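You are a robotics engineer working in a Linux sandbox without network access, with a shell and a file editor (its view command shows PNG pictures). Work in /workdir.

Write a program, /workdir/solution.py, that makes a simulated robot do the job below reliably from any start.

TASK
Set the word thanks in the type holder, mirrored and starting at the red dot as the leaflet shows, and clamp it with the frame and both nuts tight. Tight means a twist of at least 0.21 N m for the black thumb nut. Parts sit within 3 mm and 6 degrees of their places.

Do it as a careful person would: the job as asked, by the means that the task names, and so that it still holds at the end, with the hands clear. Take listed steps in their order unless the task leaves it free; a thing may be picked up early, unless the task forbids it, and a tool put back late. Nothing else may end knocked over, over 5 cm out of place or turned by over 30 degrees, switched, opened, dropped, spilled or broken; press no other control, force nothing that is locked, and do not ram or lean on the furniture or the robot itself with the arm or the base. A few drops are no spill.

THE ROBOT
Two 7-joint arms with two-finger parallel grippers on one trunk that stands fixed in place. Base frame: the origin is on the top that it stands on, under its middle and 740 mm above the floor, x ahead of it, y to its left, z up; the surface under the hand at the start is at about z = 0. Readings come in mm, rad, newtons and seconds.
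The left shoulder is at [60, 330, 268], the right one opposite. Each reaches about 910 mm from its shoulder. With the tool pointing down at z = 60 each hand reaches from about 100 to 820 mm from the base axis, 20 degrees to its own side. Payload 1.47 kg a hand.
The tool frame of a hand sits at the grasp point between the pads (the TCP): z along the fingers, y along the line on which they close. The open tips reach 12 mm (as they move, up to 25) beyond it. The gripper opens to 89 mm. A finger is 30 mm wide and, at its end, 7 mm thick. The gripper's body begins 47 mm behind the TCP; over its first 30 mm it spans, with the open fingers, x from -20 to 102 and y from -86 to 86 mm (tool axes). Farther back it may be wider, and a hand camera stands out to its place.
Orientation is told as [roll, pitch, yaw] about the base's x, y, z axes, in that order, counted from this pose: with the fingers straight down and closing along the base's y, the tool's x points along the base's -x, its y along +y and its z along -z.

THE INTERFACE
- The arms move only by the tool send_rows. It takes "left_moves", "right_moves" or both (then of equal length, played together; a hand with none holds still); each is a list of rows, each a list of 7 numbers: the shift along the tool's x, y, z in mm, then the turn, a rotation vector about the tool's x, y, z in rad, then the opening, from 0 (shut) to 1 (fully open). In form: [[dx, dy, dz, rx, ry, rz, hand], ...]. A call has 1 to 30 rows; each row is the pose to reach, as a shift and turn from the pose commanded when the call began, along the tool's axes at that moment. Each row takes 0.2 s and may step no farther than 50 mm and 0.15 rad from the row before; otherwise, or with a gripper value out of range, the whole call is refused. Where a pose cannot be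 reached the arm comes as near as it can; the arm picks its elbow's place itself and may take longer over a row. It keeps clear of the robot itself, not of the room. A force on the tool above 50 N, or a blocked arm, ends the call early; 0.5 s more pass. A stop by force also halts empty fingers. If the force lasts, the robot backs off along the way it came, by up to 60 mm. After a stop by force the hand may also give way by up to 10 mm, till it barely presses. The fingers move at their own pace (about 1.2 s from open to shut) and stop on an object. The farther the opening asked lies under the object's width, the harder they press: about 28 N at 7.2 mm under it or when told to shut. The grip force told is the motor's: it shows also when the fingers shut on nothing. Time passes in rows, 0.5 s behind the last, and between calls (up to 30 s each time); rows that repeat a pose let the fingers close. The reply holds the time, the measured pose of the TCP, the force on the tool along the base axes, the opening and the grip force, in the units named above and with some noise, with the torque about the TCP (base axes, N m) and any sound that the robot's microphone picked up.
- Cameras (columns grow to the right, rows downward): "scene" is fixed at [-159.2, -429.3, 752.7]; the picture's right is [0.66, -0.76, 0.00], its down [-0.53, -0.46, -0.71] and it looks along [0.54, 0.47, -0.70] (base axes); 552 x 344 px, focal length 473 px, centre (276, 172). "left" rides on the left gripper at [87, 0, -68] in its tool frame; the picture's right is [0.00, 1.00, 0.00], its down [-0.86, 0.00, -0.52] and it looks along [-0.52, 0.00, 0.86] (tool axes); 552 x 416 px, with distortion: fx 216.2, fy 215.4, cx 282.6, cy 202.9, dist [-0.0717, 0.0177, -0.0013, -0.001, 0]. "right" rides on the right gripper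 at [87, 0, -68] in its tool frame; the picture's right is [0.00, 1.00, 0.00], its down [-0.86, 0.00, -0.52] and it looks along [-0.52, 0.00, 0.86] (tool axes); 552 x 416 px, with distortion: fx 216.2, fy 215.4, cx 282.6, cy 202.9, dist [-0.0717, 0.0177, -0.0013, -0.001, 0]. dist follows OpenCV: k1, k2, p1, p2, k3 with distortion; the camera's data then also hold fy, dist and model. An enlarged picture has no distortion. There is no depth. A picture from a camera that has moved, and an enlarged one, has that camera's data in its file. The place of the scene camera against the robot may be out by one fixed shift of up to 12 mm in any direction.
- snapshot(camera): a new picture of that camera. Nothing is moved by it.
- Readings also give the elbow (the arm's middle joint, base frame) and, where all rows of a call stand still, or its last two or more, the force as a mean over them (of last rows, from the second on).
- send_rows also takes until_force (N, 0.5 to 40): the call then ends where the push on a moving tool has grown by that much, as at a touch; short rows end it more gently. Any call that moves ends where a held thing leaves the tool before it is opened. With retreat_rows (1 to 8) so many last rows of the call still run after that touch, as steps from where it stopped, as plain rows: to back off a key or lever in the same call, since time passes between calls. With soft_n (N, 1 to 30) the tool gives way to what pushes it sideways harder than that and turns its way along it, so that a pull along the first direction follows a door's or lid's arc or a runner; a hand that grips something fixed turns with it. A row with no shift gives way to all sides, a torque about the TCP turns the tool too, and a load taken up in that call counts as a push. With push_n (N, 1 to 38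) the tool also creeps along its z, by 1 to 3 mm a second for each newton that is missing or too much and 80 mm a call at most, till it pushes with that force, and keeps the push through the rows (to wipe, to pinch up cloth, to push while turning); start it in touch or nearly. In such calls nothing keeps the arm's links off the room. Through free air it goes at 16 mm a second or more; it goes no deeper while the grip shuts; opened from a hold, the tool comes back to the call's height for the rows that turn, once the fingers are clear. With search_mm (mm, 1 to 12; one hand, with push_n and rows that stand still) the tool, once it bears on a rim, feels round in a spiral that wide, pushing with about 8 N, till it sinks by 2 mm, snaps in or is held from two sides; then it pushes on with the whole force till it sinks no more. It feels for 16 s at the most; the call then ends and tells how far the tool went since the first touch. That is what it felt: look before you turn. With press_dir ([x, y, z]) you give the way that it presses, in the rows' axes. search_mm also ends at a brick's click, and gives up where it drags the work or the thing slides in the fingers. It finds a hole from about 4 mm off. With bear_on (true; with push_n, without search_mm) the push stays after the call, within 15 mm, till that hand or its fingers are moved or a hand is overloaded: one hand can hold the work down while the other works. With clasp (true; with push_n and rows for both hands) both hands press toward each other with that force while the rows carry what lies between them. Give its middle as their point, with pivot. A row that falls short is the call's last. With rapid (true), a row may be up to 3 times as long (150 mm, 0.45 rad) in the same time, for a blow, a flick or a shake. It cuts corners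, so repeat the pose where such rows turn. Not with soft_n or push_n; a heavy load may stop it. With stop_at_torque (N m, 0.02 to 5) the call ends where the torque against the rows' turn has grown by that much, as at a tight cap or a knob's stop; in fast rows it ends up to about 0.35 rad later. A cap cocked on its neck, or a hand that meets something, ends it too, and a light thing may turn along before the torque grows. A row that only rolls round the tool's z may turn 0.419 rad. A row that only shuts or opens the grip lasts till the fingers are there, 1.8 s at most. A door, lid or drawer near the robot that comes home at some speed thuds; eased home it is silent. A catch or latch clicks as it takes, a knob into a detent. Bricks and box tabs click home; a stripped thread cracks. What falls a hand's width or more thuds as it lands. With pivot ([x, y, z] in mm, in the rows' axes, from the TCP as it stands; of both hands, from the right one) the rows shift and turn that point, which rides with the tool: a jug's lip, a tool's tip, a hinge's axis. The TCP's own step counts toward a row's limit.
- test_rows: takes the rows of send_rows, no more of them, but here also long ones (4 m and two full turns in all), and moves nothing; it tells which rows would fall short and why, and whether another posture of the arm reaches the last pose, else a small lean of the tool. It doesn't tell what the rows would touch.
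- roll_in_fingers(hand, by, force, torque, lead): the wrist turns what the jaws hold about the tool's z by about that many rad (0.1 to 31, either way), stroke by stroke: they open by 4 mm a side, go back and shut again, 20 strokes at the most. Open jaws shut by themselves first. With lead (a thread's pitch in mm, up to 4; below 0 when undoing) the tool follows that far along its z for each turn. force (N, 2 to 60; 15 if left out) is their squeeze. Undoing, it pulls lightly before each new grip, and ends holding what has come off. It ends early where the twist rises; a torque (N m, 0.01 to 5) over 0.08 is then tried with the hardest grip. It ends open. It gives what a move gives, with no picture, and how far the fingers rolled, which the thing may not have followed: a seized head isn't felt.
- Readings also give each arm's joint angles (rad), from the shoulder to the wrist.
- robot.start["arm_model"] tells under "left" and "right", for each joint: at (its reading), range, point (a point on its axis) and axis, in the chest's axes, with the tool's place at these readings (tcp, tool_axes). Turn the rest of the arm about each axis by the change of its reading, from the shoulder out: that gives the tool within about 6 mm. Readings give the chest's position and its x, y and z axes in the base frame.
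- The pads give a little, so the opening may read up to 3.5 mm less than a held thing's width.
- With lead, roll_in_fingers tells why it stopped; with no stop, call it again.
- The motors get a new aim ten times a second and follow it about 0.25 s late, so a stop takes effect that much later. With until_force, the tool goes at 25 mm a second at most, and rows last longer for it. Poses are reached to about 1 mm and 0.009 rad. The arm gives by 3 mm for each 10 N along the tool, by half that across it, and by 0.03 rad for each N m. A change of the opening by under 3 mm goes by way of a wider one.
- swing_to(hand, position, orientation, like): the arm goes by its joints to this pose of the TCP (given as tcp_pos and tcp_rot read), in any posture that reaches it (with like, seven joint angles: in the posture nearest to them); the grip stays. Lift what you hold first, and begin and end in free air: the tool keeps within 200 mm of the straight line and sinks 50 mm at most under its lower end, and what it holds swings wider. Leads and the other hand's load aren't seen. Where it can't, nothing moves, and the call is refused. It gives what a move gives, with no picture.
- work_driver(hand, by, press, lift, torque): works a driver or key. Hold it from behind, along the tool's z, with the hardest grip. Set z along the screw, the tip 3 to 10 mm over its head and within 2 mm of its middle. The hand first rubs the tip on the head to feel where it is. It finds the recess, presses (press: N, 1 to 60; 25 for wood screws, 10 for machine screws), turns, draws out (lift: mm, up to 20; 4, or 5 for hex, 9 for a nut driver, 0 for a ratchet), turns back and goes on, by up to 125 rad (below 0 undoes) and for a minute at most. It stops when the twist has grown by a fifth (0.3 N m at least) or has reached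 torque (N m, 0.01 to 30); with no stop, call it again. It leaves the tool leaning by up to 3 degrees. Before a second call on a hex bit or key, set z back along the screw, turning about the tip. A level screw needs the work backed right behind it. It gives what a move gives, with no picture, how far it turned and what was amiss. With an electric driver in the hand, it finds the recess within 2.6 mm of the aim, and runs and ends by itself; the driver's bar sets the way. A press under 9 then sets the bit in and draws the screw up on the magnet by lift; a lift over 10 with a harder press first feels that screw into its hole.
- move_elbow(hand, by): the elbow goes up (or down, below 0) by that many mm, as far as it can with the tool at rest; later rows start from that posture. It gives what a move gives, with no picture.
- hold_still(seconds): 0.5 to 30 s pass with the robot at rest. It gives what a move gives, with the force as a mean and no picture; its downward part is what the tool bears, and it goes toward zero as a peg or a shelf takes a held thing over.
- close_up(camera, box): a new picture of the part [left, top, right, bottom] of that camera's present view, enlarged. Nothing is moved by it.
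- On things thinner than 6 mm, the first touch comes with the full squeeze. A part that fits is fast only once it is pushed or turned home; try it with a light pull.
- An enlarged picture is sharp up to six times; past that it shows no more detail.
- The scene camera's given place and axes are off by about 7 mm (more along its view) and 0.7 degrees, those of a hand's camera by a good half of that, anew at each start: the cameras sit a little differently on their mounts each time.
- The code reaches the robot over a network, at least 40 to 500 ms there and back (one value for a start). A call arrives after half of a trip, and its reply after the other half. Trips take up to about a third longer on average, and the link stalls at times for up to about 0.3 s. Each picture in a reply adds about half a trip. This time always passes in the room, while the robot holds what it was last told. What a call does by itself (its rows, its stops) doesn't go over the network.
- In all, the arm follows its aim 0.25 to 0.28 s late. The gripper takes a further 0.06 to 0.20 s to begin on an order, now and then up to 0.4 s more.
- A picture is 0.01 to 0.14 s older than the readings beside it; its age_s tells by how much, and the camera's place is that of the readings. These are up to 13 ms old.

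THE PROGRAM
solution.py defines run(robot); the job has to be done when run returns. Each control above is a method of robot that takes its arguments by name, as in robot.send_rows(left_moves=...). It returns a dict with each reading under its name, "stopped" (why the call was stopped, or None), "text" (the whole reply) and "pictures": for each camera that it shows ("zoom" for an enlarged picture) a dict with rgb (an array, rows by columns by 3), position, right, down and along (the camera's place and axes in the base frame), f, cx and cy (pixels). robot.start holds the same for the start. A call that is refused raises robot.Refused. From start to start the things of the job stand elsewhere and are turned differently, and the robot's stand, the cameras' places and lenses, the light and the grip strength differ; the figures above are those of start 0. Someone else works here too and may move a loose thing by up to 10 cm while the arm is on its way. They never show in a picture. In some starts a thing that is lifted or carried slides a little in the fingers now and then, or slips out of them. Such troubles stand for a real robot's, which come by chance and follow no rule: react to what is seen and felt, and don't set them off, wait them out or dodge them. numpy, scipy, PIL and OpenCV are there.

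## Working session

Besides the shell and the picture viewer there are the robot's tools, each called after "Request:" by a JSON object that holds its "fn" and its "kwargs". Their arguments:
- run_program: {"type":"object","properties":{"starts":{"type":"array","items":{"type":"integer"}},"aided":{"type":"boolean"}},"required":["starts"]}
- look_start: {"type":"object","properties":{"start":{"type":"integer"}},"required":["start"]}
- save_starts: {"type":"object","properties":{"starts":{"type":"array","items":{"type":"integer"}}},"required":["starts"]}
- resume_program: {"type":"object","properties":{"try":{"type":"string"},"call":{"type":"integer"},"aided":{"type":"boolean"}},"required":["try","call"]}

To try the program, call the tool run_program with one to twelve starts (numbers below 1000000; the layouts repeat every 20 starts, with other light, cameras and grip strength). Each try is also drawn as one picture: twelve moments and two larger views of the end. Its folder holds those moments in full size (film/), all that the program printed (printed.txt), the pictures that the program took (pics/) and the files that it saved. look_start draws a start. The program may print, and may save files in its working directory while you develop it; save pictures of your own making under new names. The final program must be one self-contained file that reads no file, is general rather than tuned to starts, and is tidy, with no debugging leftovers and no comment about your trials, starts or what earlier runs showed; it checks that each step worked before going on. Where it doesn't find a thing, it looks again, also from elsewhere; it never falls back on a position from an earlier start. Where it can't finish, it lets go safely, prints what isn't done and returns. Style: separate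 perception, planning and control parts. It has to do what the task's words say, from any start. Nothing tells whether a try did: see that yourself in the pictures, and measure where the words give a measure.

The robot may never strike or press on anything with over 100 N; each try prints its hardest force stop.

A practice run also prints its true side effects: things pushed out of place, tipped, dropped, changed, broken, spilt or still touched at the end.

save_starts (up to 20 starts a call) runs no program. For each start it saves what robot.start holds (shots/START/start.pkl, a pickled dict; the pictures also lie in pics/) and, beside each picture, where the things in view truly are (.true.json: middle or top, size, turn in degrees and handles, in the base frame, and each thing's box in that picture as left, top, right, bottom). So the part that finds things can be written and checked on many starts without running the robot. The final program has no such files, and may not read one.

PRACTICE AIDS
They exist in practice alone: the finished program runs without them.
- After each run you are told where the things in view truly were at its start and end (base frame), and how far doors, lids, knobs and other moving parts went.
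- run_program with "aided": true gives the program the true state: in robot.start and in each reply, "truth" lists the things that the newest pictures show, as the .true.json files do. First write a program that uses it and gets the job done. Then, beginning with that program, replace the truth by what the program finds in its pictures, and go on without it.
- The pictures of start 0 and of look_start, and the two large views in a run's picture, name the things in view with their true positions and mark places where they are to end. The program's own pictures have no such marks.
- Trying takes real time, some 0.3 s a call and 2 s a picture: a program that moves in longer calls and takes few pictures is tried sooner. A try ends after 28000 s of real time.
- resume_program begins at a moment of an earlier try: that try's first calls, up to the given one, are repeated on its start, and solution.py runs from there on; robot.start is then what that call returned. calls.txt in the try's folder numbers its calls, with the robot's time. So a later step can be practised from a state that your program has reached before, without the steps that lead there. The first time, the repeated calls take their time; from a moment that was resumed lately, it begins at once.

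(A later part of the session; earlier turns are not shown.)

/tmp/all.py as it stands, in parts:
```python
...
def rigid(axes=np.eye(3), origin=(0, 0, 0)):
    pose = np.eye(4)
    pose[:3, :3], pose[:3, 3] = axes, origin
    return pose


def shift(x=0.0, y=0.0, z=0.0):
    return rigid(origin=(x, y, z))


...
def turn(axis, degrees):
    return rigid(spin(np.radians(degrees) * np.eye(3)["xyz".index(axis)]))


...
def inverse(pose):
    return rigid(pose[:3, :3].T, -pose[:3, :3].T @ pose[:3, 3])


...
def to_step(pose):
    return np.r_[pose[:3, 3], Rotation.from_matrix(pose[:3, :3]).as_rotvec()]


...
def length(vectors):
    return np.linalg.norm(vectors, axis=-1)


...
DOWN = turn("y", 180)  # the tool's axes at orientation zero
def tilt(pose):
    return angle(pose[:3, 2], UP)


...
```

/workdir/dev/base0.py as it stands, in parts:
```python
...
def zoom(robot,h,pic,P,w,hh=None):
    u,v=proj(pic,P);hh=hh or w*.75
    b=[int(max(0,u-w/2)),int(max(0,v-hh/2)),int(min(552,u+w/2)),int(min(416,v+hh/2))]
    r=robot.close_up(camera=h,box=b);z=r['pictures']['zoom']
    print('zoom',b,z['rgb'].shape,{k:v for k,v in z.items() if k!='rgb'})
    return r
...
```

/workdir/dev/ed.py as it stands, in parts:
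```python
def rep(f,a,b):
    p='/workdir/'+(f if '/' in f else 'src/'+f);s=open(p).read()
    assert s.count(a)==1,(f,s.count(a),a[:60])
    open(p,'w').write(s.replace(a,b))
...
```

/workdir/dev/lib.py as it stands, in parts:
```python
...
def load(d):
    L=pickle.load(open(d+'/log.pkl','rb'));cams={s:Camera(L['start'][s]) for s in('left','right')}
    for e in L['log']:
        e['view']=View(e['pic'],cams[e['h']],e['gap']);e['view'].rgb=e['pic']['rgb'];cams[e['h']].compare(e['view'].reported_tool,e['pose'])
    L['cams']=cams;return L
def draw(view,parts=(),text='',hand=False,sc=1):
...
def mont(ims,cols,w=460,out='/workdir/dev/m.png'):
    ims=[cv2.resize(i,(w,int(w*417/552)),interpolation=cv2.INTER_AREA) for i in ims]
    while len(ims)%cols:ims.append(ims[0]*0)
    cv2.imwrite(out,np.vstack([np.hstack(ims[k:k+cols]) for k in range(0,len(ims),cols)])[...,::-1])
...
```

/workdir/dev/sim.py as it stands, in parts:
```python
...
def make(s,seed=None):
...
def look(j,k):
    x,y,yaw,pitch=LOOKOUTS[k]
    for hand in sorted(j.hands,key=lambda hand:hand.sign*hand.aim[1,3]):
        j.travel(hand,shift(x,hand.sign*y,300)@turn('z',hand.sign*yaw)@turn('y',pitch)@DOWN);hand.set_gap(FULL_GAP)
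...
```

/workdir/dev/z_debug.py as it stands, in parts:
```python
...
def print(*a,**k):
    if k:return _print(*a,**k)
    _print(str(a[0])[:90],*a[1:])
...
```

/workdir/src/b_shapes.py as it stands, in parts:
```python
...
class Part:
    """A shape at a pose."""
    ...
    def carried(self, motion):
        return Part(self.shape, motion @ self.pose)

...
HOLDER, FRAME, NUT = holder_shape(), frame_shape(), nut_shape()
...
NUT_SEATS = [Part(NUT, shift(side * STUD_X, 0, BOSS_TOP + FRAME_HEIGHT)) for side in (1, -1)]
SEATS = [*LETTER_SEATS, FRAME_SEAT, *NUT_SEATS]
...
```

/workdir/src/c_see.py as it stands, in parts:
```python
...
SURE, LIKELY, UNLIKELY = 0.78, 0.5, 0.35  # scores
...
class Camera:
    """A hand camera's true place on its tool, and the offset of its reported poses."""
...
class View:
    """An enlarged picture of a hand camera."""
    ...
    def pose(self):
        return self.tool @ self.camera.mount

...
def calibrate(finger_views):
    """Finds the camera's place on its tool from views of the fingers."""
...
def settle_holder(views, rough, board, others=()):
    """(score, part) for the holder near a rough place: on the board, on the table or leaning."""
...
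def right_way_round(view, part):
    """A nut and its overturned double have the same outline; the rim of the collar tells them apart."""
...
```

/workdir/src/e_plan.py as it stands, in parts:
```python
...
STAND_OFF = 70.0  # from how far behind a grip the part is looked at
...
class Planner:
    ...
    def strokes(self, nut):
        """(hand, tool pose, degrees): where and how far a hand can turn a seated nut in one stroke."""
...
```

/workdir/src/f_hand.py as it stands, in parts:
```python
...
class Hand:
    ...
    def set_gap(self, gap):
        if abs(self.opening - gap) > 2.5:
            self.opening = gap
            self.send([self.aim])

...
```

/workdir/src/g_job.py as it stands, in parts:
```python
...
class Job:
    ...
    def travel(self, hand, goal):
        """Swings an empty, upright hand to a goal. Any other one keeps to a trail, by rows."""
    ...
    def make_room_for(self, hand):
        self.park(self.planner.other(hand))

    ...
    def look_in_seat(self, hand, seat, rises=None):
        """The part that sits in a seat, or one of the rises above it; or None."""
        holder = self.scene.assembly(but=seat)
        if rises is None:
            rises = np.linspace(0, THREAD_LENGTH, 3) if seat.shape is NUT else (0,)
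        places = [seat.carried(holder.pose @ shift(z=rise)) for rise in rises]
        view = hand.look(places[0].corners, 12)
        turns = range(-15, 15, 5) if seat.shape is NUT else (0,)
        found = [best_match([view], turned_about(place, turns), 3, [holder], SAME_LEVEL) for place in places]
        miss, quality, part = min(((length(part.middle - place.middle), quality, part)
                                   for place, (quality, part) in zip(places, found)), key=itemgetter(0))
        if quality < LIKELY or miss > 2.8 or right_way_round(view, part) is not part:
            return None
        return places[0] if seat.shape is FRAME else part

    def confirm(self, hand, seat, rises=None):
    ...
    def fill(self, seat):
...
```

View /workdir/dev/m.png

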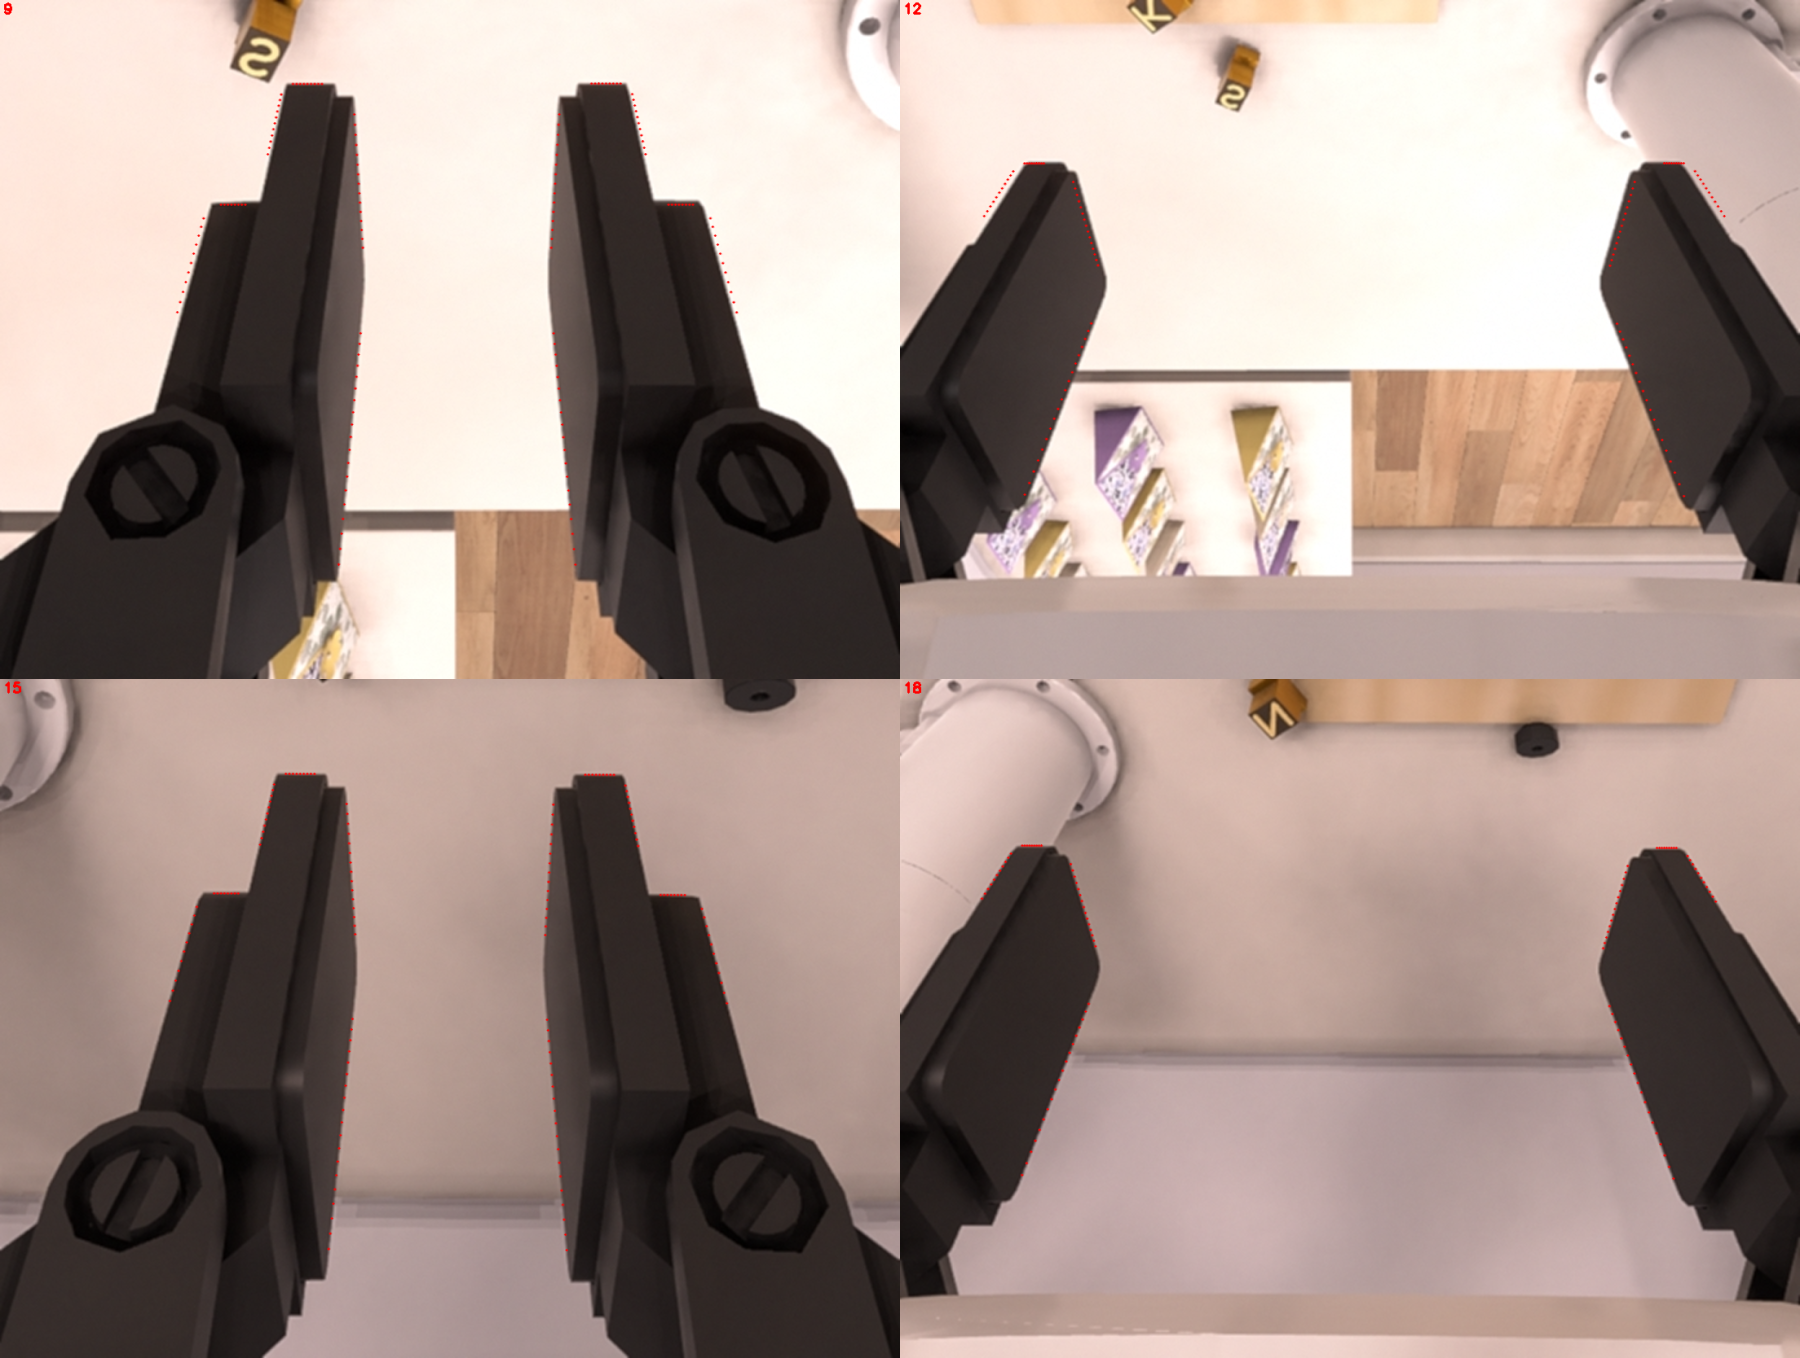

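```bash
cd /workdir/dev; ls ../runs/054_start159/pics | tail -8; cat > t_stroke.py <<'E'
from sim import *
import sys
def one(a):
    lay,dx,dy,yaw=a
    j=make(lay);sc=j.scene;sc.loose=[];sc.holder=sc.holder.carried(shift(dx,dy))
    for s in SEATS:sc.fill(s,s.carried(sc.holder.pose))
    o=[]
    for seat in NUT_SEATS:
        nut=Part(NUT,sc.holder.pose@seat.pose@turn('z',yaw))
        t=time.process_time()
        try:
            h,start,deg=j.planner.strokes(nut);s='%s%d lean%d yaw%d'%(h.side[0],deg,round(tilt(inverse(nut.pose)@start@DOWN)),np.degrees(np.arctan2(start[1,0],start[0,0])))
            s+=' %.0fs'%(time.process_time()-t)
            look(j,0);j.make_room_for(h);h.set_gap(37);j.travel(h,start@shift(z=-STAND_OFF))
        except Setback as e:s='FAIL '+str(e)
        o.append(s)
    return a,o
if __name__=='__main__':
    from multiprocessing import Pool
    A=[(int(l),dx,dy,yaw) for l in sys.argv[1:] for dx,dy in((0,0),(-2,0),(-4,0)) for yaw in (0,7.5,15,22.5)]
    for r in Pool(os.cpu_count()).imap(one,A):print(*r,flush=True)
E
nproc; time python3 t_stroke.py 19
```

```text
891_zoom.json
891_zoom.png
893_zoom.json
893_zoom.png
894_zoom.json
894_zoom.png
895_zoom.json
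895_zoom.png
2
(19, 0, 0, 0) ['r150 lean0 yaw110 3s', 'r60 lean24 yaw50 1s']
(19, 0, 0, 7.5) ['r150 lean0 yaw87 3s', 'r60 lean24 yaw-152 1s']
(19, 0, 0, 15) ['r150 lean0 yaw95 3s', 'r60 lean12 yaw35 1s']
(19, 0, 0, 22.5) ['r150 lean0 yaw102 2s', 'r60 lean24 yaw42 1s']
(19, -2, 0, 0) ['r150 lean0 yaw110 2s', 'r30 lean12 yaw19 1s']
(19, -2, 0, 7.5) ['r150 lean0 yaw87 2s', 'r60 lean24 yaw-152 1s']
(19, -2, 0, 15) ['r150 lean0 yaw95 2s', 'l60 lean12 yaw35 1s']
(19, -2, 0, 22.5) ['r150 lean0 yaw102 2s', 'r60 lean24 yaw42 1s']
(19, -4, 0, 0) ['r150 lean0 yaw110 2s', 'r30 lean12 yaw19 1s']
(19, -4, 0, 7.5) ['r150 lean0 yaw87 3s', 'r60 lean24 yaw-152 1s']
(19, -4, 0, 15) ['r150 lean0 yaw95 3s', 'r60 lean24 yaw35 1s']
(19, -4, 0, 22.5) ['r150 lean0 yaw102 2s', 'r60 lean24 yaw42 1s']
real	1m0.805s
user	1m57.529s
sys	0m2.615s
```

```bash
cd /workdir; sed -n '1,135p' src/c_see.py; sed -n '/^def calibrate/,/^def [a-z_]*(/p' src/c_see.py; sed -n '/^def settle_holder/,/^def [a-z_]*(/p' src/c_see.py
```

```text
# ======================================================================================
# Perception
# ======================================================================================

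NOMINAL_MOUNT = shift(86.6, 0, -68.2) @ turn("y", -31.143) @ turn("z", 90)
MOUNT_SPREAD = np.array([10, 10, 10, 0.01, 0.01, 0.01])
EDGE_NOISE = 0.4  # mm per sample, made generous because neighbouring samples err alike
SURE, LIKELY, UNLIKELY = 0.78, 0.5, 0.35  # scores
UPRIGHT = 40  # degrees of tilt at most
WORK_MIDDLE = (300, 0)
FREE = np.array([20, 20, 20, 0.5, 0.5, 0.5])
SAME_LEVEL = np.array([20, 20, 0.1, 0.001, 0.001, 0.5])


class Camera:
    """A hand camera's true place on its tool, and the offset of its reported poses."""

    def __init__(self, picture):
        self.lens = np.array([[picture["f"], 0, picture["cx"]],
                              [0, picture.get("fy", picture["f"]), picture["cy"]], [0, 0, 1]])
        self.distortion = np.array(picture.get("dist", np.zeros(5)), float)
        self.size = np.array(picture["rgb"].shape[1::-1])
        self.mount = NOMINAL_MOUNT
        self.offset = np.eye(4)
        self.pairs = []

    def compare(self, reported, measured):
        """Takes in the tool's pose as a picture tells it and as the arm tells it."""
        self.pairs.append((reported, measured))
        axes = spin(np.mean([to_step(b @ inverse(a))[3:] for a, b in self.pairs], 0))
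        self.offset = rigid(axes, np.mean([b[:3, 3] - axes @ a[:3, 3] for a, b in self.pairs], 0))

    def box(self, tool, points, margin):
        """The part of the plain picture that shows these points with a margin (mm)."""
        local = moved(inverse(tool @ self.mount), points)
        local[:, 2] = local[:, 2].clip(20)
        rays = at_height((local[:, :2] / local[:, 2:]).clip(-1.5, 1.5), 1)
        pixels = cv2.projectPoints(rays, np.zeros(3), np.zeros(3), self.lens, self.distortion)[0][:, 0]
        border = margin * self.lens[0, 0] / local[:, 2:]
        low = (pixels - border).min(0).clip(0, self.size - 40)
        high = (pixels + border).max(0).clip(low + 40, self.size)
        return [int(value) for value in (*low, *high)]


class View:
    """An enlarged picture of a hand camera."""

    def __init__(self, picture, camera, gap):
        self.camera, self.gap = camera, gap
        self.focal, self.centre = picture["f"], np.array([picture["cx"], picture["cy"]])
        axes = Rotation.from_matrix(np.transpose([picture[key] for key in ("right", "down", "along")]))
        self.reported_tool = rigid(axes.as_matrix(), picture["position"]) @ inverse(NOMINAL_MOUNT)
        self.colours = cv2.GaussianBlur(picture["rgb"].astype(np.float32), (0, 0), 0.8)
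        self.brightness = float(np.percentile(self.colours[::4, ::4, 0], 80))
        self.shades = np.log(self.colours + 0.15 * self.brightness + 1)
        self.size = np.array(self.colours.shape[1::-1])

    @property
    def tool(self):
        return self.camera.offset @ self.reported_tool

    @property
    def pose(self):
        return self.tool @ self.camera.mount

    @property
    def eye(self):
        return self.pose[:3, 3]

    def pixels(self, points):
        local = moved(inverse(self.pose), points)
        return local[..., :2] / local[..., 2:].clip(1) * self.focal + self.centre

    def inside(self, pixels):
        return ((pixels > 3) & (pixels < self.size - 4)).all(-1)

    def shows(self, points, others=(), margin=0.5):
        """Which points lie in the picture, hidden neither by the hand nor by other parts."""
        seen, eye = self.inside(self.pixels(points)), self.eye
        for part in (Part(gripper_shape(round(self.gap)), self.tool), *others):
            seen &= ~part.hides(points, eye, margin)
        return seen


def sample(image, pixels):
    pixels = pixels.astype(np.float32)
    return cv2.remap(image, pixels[..., 0], pixels[..., 1], cv2.INTER_LINEAR, borderMode=cv2.BORDER_REPLICATE)


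def ramp(values, zero, one):
    return np.clip((values - zero) / (one - zero), 0, 1)


def likeness(colour, rgb, brightness):
    """From 0 to 1, how much pixels look like one of the parts' colours."""
    red, green, blue = np.moveaxis(rgb + 2.0, -1, 0)
    if colour == "brass":
        glare = ramp(red / min(brightness, 220), 1.0, 1.1)
        return np.maximum(glare, ramp(blue / red, 0.58, 0.38) * ramp(green / red, 0.35, 0.5))
    if colour == "black":
        return ramp(np.maximum(red, blue) / brightness, 0.8, 0.6) * ramp(blue / red, 0.35, 0.48)
    if colour == "cream":
        return ramp(red / brightness, 0.25, 0.45) * ramp(blue / red, 0.3, 0.42)
    if colour == "blue":
        return ramp(blue / red, 1.05, 1.25)
    if colour == "red":
        return ramp(green / red, 0.72, 0.55) * ramp(blue / green, 0.6, 0.8)
    return ramp(blue / red, 0.7, 0.85) * ramp(blue / red, 1.45, 1.25)


def colour_score(view, part, others=()):
    """The share of a part's visible skin that has its colours."""
    if not part.shape.dabs:
        return 1.0
    eye, values = view.eye, [np.zeros(1)]
    for colour, places, normal in part.shape.dabs:
        points = moved(part.pose, places)
        if unit(eye - points.mean(0)) @ part.pose[:3, :3] @ normal > 0.3:
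            points = points[view.shows(points, others) & ~part.hides(points, eye, -0.1)]
            if len(points):
                values.append(likeness(colour, sample(view.colours, view.pixels(points)[None])[0], view.brightness))
    return float(np.concatenate(values).mean())


def facing_edges(part, eye):
    """Places, directions and weights of the edges that a part shows to an eye (own frame)."""
    edges, eye = part.shape.edges, moved(inverse(part.pose), eye)
    places, along, outward = edges[:, :3], edges[:, 3:6], edges[:, 6:9]
    across = np.cross(along, unit(places - eye))
    weights, across = length(across), unit(across)
    agreement = (across * outward).sum(1)
    outline = abs(agreement) > np.where(edges[:, 10] > 0, 0.707, 0.96)
    weights = weights * np.where(outline, 1, edges[:, 10])
def calibrate(finger_views):
    """Finds the camera's place on its tool from views of the fingers."""
    view = finger_views[0]
    guesses = [Part(finger_outline(view.gap), shift(z=height) @ view.tool) for height in range(-12, 13, 2)]
    fingers = leaders(sweep([view], guesses, 16, 0.4), 1)[0]
    sights = [(view, finger_outline(view.gap)) for view in finger_views]
    view.camera.mount = inverse(align(fingers.pose, sights, (1, 1, 0.6, 0.4), MOUNT_SPREAD)) @ view.pose


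def best_of(parts, views, others=()):
def settle_holder(views, rough, board, others=()):
    """(score, part) for the holder near a rough place: on the board, on the table or leaning."""
    def rests(part):
        level = Part(part.shape, shift(*part.middle[:2], BOARD_TOP) @ heading(part.pose))
        drift = (level.middle - tipped(level, board).middle)[:2]
        return [level, tipped(level.carried(shift(*drift)), board), level.carried(shift(z=-BOARD_TOP))]

    found, beyond = [], [beyond_board(board, place) for place in (rough.middle, *rough.corners)]
    for way in np.flatnonzero([beyond[0] < 15, beyond[0] > -15, min(beyond) > -15]):
        part = best_match(views, turned_about(rests(rough)[way], np.arange(-4, 5)), 10, others, SAME_LEVEL)[1]
        found.append(fit(rests(part)[way], views, (1.2, 0.7, 0.4), SAME_LEVEL, others))
    return best_of(found, views, others)


def seen_in_fingers(view, load):
```

```bash
cd /workdir/dev; cat > replay.py <<'E'
"views of a clean run, by call number"
from sim import *
import json
class Clean:
    def __init__(s,run):
        d='/workdir/runs/'+run;s.d=d
        calls=[int(l.split()[0]) for l in open(d+'/calls.txt') if 'close_up' in l]
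        fs=sorted(glob.glob(d+'/pics/*zoom.png'),key=lambda f:int(os.path.basename(f).split('_')[0]))
        s.F=dict(zip(calls,fs));s.cams={h:Camera(s.pic(d+'/pics/000_%s.png'%h)) for h in('left','right')}
        for k,h in enumerate(s.order()):calibrate([s.view(calls[2*k],h,22),s.view(calls[2*k+1],h,88.8)])
    def order(s):return ('left','right') if s.pic(next(iter(s.F.values())))['position'][1]>0 else ('right','left')
    def pic(s,f):return dict(json.load(open(f[:-3]+'json')),rgb=cv2.imread(f)[...,::-1])
    def view(s,n,h,gap):p=s.pic(s.F[n]);v=View(p,s.cams[h],gap);v.rgb=p['rgb'];return v
E
cat ../runs/054_start159/pics/895_zoom.json; echo; python3 - <<'E'
from replay import *
C=Clean('054_start159');j=make(19);sc=j.scene;sc.loose=[]
for s in SEATS[:-1]:sc.fill(s,s.carried(sc.holder.pose))
v=C.view(708,'right',26);q,H=settle_holder([v],sc.holder,sc.board);print(q,to_step(H.pose));sc.holder=H
w=C.view(716,'right',38);h=j.hands[1];h.look=lambda *a:w
p=j.look_in_seat(h,SEATS[-1]);print(to_step(inverse(H.pose)@p.pose)*[1,1,1,57,57,57]);sc.fill(SEATS[-1],p)
mont([draw(v,[H]),draw(w,[p])],2,700)
seat=SEATS[-1];nut = Part(NUT, rigid(sc.seated[seat].pose[:3, :3], seat.pose[:3, 3]))
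try:print(j.planner.strokes(nut.carried(sc.holder.pose)))
except Setback as e:print(e)
E
```

```text
{"position": [316.7, -268.4, 382.5], "right": [-0.9405, -0.3398, 0.0021], "down": [-0.3162, 0.8772, 0.3614], "along": [-0.1246, 0.3393, -0.9324], "f": 960.0, "cx": 259.4, "cy": -248.3, "age_s": 0.049}
0.807392257468506 [182.51  85.87   8.07   0.     0.     0.87]
[-101.87   -0.95   35.01   -0.     -0.      1.04]
no hand has room to turn the nut
```

View /workdir/dev/m.png

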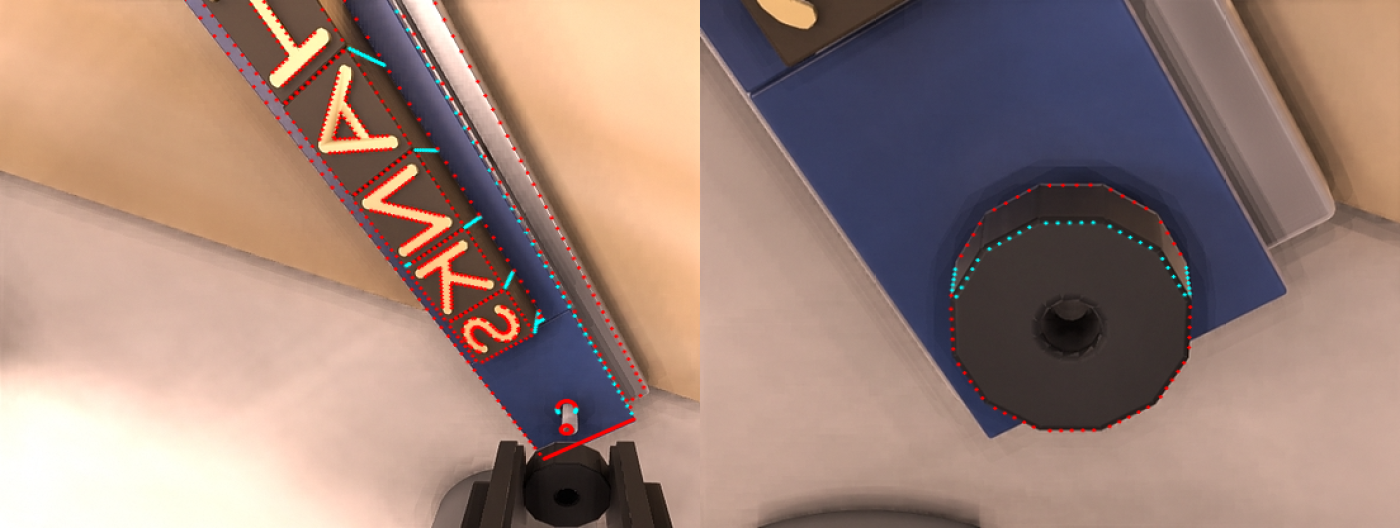

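```bash
cd /workdir/dev; python3 - <<'E'
exec(open('/workdir/dev/ed.py').read())
rep('g_job.py','''        miss, quality, part = min(((length(part.middle - place.middle), quality, part)
                                   for place, (quality, part) in zip(places, found)), key=itemgetter(0))
        if quality < LIKELY or miss > 2.8 or right_way_round(view, part) is not part:
            return None
        return places[0] if seat.shape is FRAME else part
''','''        miss, quality, part, place = min(((length(part.middle - place.middle), quality, part, place)
                                          for place, (quality, part) in zip(places, found)), key=itemgetter(0))
        if quality < LIKELY or miss > 2.8 or right_way_round(view, part) is not part:
            return None
        if seat.shape is NUT:  # on its stud it can only turn
            return Part(NUT, rigid(part.pose[:3, :3], place.pose[:3, 3]))
        return place if seat.shape is FRAME else part
''')
E
cat ed.py; python3 - <<'E'
from replay import *
C=Clean('054_start159');j=make(19);sc=j.scene;sc.loose=[]
for s in SEATS[:-1]:sc.fill(s,s.carried(sc.holder.pose))
v=C.view(708,'right',26);q,H=settle_holder([v],sc.holder,sc.board);print(q,to_step(H.pose));sc.holder=H
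w=C.view(716,'right',38);h=j.hands[1];h.look=lambda *a:w
p=j.look_in_seat(h,SEATS[-1]);print(to_step(inverse(H.pose)@p.pose)*[1,1,1,57,57,57]);sc.fill(SEATS[-1],p)
seat=SEATS[-1];nut = Part(NUT, rigid(sc.seated[seat].pose[:3, :3], seat.pose[:3, 3]))
try:print(j.planner.strokes(nut.carried(sc.holder.pose)))
except Setback as e:print(e)
E
python3 - <<'E'
import pickle,numpy as np
for run,L in(('053_start6','letter n'),('053_start18','letter k')):
    D=pickle.load(open('/workdir/runs/%s/states.pkl'%run,'rb'));last=None
    print(run)
    for S in D['states']:
        T={t['name']:t for t in S['truth'] or []}
        o=[(k[7] if 'letter' in k else k[:5],t['centre'],t.get('tilt')) for k,t in T.items() if k.startswith(L) or 'frame' in k]
        if o!=last and S['n']>300:print(S['n'],S['tag'][:40],o)
        last=o
E
```

```text
def rep(f,a,b):
    p='/workdir/'+(f if '/' in f else 'src/'+f);s=open(p).read()
    assert s.count(a)==1,(f,s.count(a),a[:60])
    open(p,'w').write(s.replace(a,b))
def cut(f,a,b,new):
    "replace from a up to (not including) b; b=None: to the end"
    p='/workdir/'+(f if '/' in f else 'src/'+f);s=open(p).read()
    assert s.count(a)==1,(f,s.count(a),a[:60])
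    i=s.index(a);j=len(s) if b is None else s.index(b,i+1)
    open(p,'w').write(s[:i]+new+s[j:])
0.807392257468506 [182.51  85.87   8.07   0.     0.     0.87]
[-100.      0.     35.     -0.     -0.      1.04]
[<lib.Hand object at 0x7fabc4283390>, array([[  0.58,   0.77,  -0.26, 117.9 ],
       [  0.71,  -0.63,  -0.32,   9.6 ],
       [ -0.41,  -0.  ,  -0.91,  68.62],
       [  0.  ,   0.  ,   0.  ,   1.  ]]), 60]
053_start6
318 the frame has slipped out of the fingers [('n', [242.0, 49.0, 41.0], 20), ('blue ', [301.0, 68.0, 11.0], 180)]
362 see [('n', [242.0, 49.0, 41.0], 20), ('blue ', [409.0, 260.0, 11.0], 180)]
377 the frame has slipped out of the fingers [('n', [242.0, 49.0, 41.0], 20), ('blue ', [332.0, 145.0, 32.0], 169)]
411 the frame has slipped out of the fingers [('n', [242.0, 49.0, 41.0], 20), ('blue ', [279.0, 80.0, 21.0], 149)]
445 see [('n', [242.0, 49.0, 41.0], 20), ('blue ', [316.0, 90.0, 11.0], 180)]
525 the frame does not go over the letters [('n', [245.0, 49.0, 41.0], 18), ('blue ', [244.0, 64.0, 59.0], 180)]
539 see [('n', [245.0, 49.0, 41.0], 18), ('blue ', [409.0, 262.0, 11.0], 180)]
632 the frame does not go over the letters [('n', [245.0, 49.0, 41.0], 18), ('blue ', [243.0, 62.0, 59.0], 180)]
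647 see [('n', [245.0, 49.0, 41.0], 18), ('blue ', [412.0, -219.0, 11.0], 180)]
742 the frame does not go over the letters [('n', [245.0, 49.0, 41.0], 17), ('blue ', [244.0, 64.0, 59.0], 180)]
756 see [('n', [245.0, 49.0, 41.0], 17), ('blue ', [412.0, -219.0, 11.0], 180)]
844 the frame has slipped out of the fingers [('n', [244.0, 49.0, 41.0], 18), ('blue ', [239.0, 63.0, 52.0], 151)]
858 see [('n', [244.0, 49.0, 41.0], 18), ('blue ', [238.0, 63.0, 52.0], 151)]
870 the fingers met something on their way [('n', [244.0, 49.0, 41.0], 18), ('blue ', [238.0, 63.0, 52.0], 150)]
884 see [('n', [244.0, 49.0, 41.0], 18), ('blue ', [238.0, 63.0, 52.0], 151)]
924 see [('n', [244.0, 49.0, 41.0], 18), ('blue ', [410.0, 262.0, 11.0], 180)]
971 the frame has slipped out of the fingers [('n', [244.0, 49.0, 41.0], 18), ('blue ', [304.0, 86.0, 11.0], 0)]
1004 the frame has slipped out of the fingers [('n', [244.0, 49.0, 41.0], 18), ('blue ', [304.0, 88.0, 11.0], 0)]
1047 see [('n', [244.0, 49.0, 41.0], 18), ('blue ', [409.0, 262.0, 11.0], 0)]
1135 the frame does not go over the letters [('n', [244.0, 49.0, 41.0], 18), ('blue ', [243.0, 64.0, 60.0], 1)]
1149 see [('n', [244.0, 49.0, 41.0], 18), ('blue ', [410.0, 261.0, 11.0], 0)]
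053_start18
447 plan [('k', [224.0, -56.0, 42.0], 20), ('blue ', [355.0, -10.0, 21.0], 0)]
468 the frame has slipped out of the fingers [('k', [224.0, -56.0, 41.0], 20), ('blue ', [249.0, -18.0, 34.0], 58)]
519 see [('k', [224.0, -56.0, 41.0], 20), ('blue ', [299.0, 156.0, 11.0], 0)]
572 the frame has slipped out of the fingers [('k', [224.0, -56.0, 41.0], 20), ('blue ', [287.0, -11.0, 11.0], 180)]
621 see [('k', [224.0, -56.0, 41.0], 20), ('blue ', [239.0, 170.0, 11.0], 180)]
706 the frame does not go over the letters [('k', [221.0, -57.0, 41.0], 17), ('blue ', [220.0, -23.0, 59.0], 180)]
720 see [('k', [221.0, -57.0, 41.0], 17), ('blue ', [240.0, 170.0, 11.0], 180)]
817 the frame does not go over the letters [('k', [221.0, -57.0, 41.0], 17), ('blue ', [220.0, -22.0, 59.0], 180)]
831 see [('k', [221.0, -57.0, 41.0], 17), ('blue ', [360.0, 212.0, 11.0], 180)]
942 the frame does not go over the letters [('k', [221.0, -57.0, 41.0], 17), ('blue ', [219.0, -21.0, 59.0], 180)]
956 see [('k', [221.0, -57.0, 41.0], 17), ('blue ', [360.0, 211.0, 11.0], 180)]
1062 the frame does not go over the letters [('k', [221.0, -57.0, 41.0], 17), ('blue ', [220.0, -23.0, 60.0], 180)]
1077 see [('k', [221.0, -57.0, 41.0], 17), ('blue ', [358.0, 211.0, 11.0], 180)]
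1174 the frame does not go over the letters [('k', [221.0, -57.0, 41.0], 17), ('blue ', [221.0, -21.0, 59.0], 180)]
1188 see [('k', [221.0, -57.0, 41.0], 17), ('blue ', [359.0, 213.0, 11.0], 180)]
1288 the frame does not go over the letters [('k', [221.0, -57.0, 41.0], 17), ('blue ', [221.0, -23.0, 60.0], 180)]
1302 see [('k', [221.0, -57.0, 41.0], 17), ('blue ', [240.0, 171.0, 11.0], 180)]
```

```bash
cd /workdir/dev; python3 - <<'E'
import pickle,numpy as np
for run,L,top in(('053_start6','letter n',330),('053_start18','letter k',450)):
    D=pickle.load(open('/workdir/runs/%s/states.pkl'%run,'rb'));last=None
    print(run)
    for S in D['states']:
        T={t['name']:t for t in S['truth'] or []}
        o=[(k[7] if 'letter' in k else k[:5],t['centre'],t.get('tilt')) for k,t in T.items() if k.startswith(L)]
        if S['n']<top:print(S['n'],S['tag'][:40],S.get('part',[''])[0],o)
E
grep -E "SETBACK|TRUTH" ../runs/053_start6/log.txt | head -8 | cut -c1-150; grep -E "SETBACK|TRUTH" ../runs/053_start18/log.txt | head -14| cut -c1-150
```

```text
053_start6
27 see  [('n', [273.0, -252.0, 25.0], 0)]
36 plan letter T [('n', [273.0, -252.0, 25.0], 0)]
42 see  [('n', [273.0, -252.0, 25.0], 0)]
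68 plan letter H [('n', [273.0, -252.0, 25.0], 0)]
83 see  [('n', [273.0, -252.0, 25.0], 0)]
107 see  [('n', [273.0, -252.0, 25.0], 0)]
107 plan letter H [('n', [273.0, -252.0, 25.0], 0)]
111 see  [('n', [273.0, -252.0, 25.0], 0)]
139 plan letter A [('n', [273.0, -252.0, 25.0], 0)]
142 see  [('n', [273.0, -252.0, 25.0], 0)]
168 plan letter N [('n', [273.0, -252.0, 25.0], 0)]
174 see  [('n', [273.0, -252.0, 25.0], 0)]
184 the letter N has slipped out of the fing  [('n', [223.0, -104.0, 25.0], 0)]
199 see  [('n', [223.0, -104.0, 25.0], 0)]
204 plan letter N [('n', [223.0, -104.0, 25.0], 0)]
210 see  [('n', [223.0, -104.0, 25.0], 0)]
223 the letter N has slipped out of the fing  [('n', [243.0, 47.0, 41.0], 20)]
236 see  [('n', [243.0, 47.0, 41.0], 20)]
240 plan letter K [('n', [243.0, 47.0, 41.0], 20)]
246 see  [('n', [243.0, 47.0, 41.0], 20)]
272 plan letter S [('n', [242.0, 49.0, 41.0], 20)]
275 see  [('n', [242.0, 49.0, 41.0], 20)]
302 plan frame [('n', [242.0, 49.0, 41.0], 20)]
306 see  [('n', [242.0, 49.0, 41.0], 20)]
318 the frame has slipped out of the fingers  [('n', [242.0, 49.0, 41.0], 20)]
053_start18
29 see  [('k', [288.0, 283.0, 25.0], 0)]
38 plan letter T [('k', [288.0, 283.0, 25.0], 0)]
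45 see  [('k', [288.0, 283.0, 25.0], 0)]
70 plan letter H [('k', [288.0, 283.0, 25.0], 0)]
73 see  [('k', [288.0, 283.0, 25.0], 0)]
100 plan letter A [('k', [288.0, 283.0, 25.0], 0)]
113 see  [('k', [288.0, 283.0, 25.0], 0)]
137 see  [('k', [288.0, 283.0, 25.0], 0)]
137 plan letter A [('k', [288.0, 283.0, 25.0], 0)]
144 see  [('k', [288.0, 283.0, 25.0], 0)]
170 plan letter N [('k', [288.0, 283.0, 25.0], 0)]
175 see  [('k', [288.0, 283.0, 25.0], 0)]
182 see  [('k', [288.0, 283.0, 25.0], 0)]
182 plan letter N [('k', [288.0, 283.0, 25.0], 0)]
188 see  [('k', [288.0, 283.0, 25.0], 0)]
208 see  [('k', [288.0, 283.0, 25.0], 0)]
208 plan letter N [('k', [288.0, 283.0, 25.0], 0)]
211 see  [('k', [288.0, 283.0, 25.0], 0)]
238 plan letter K [('k', [288.0, 283.0, 25.0], 0)]
241 see  [('k', [288.0, 283.0, 25.0], 0)]
257 the letter K has slipped out of the fing  [('k', [224.0, -57.0, 42.0], 21)]
272 see  [('k', [224.0, -57.0, 42.0], 21)]
275 plan letter S [('k', [224.0, -57.0, 42.0], 21)]
285 see  [('k', [224.0, -57.0, 42.0], 21)]
285 plan letter S [('k', [224.0, -57.0, 42.0], 21)]
305 see  [('k', [224.0, -57.0, 42.0], 21)]
312 see  [('k', [224.0, -57.0, 42.0], 21)]
312 plan letter S [('k', [224.0, -57.0, 42.0], 21)]
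331 see  [('k', [224.0, -57.0, 42.0], 21)]
360 see  [('k', [224.0, -57.0, 42.0], 21)]
360 plan letter S [('k', [224.0, -57.0, 42.0], 21)]
380 see  [('k', [224.0, -57.0, 42.0], 21)]
405 see  [('k', [224.0, -57.0, 42.0], 21)]
405 plan letter S [('k', [224.0, -57.0, 42.0], 21)]
417 see  [('k', [224.0, -57.0, 42.0], 21)]
447 plan frame [('k', [224.0, -56.0, 42.0], 20)]
1 TRUTH black thumb nut [ 338. -179.   15.] yaw 148.0 tilt 0
65 TRUTH letter t type [230. 113.  37.] yaw 105.0 tilt 0
104 TRUTH letter h type [ 411. -139.   25.] yaw -60.0 tilt 0
136 TRUTH letter h type [235.  93.  37.] yaw 105.0 tilt 0
165 TRUTH letter a type [242.  71.  37.] yaw 105.0 tilt 0
183 TRUTH letter n type [ 223. -104.   25.] yaw 91.0 tilt 0
184 SETBACK the letter N has slipped out of the fingers
220 SETBACK inject letter N [-16.2  10.1  79.8]
1 TRUTH black thumb nut [ 313. -244.   15.] yaw 108.0 tilt 0
67 TRUTH letter t type [223.  29.  37.] yaw 87.0 tilt 0
97 TRUTH letter h type [222.   7.  37.] yaw -93.0 tilt 0
134 TRUTH letter a type [ 360. -188.   25.] yaw -90.0 tilt 0
167 TRUTH letter a type [221. -14.  37.] yaw 87.0 tilt 0
180 TRUTH letter n type [ 259. -336.   17.] yaw 163.0 tilt 0
205 TRUTH letter n type [ 361. -189.   25.] yaw -90.0 tilt 0
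235 TRUTH letter n type [219. -36.  37.] yaw -93.0 tilt 0
254 SETBACK inject letter K [-36.5 -10.7  80.4]
255 TRUTH letter k type [224. -57.  42.] yaw 87.0 tilt 21
257 SETBACK the letter K has slipped out of the fingers
310 TRUTH letter s type [ 93. 196.   8.] yaw -164.0 tilt 90
358 TRUTH letter s type [322. 185.  16.] yaw 146.0 tilt 90
402 TRUTH letter s type [200. 171.  25.] yaw 0.0 tilt 0
```

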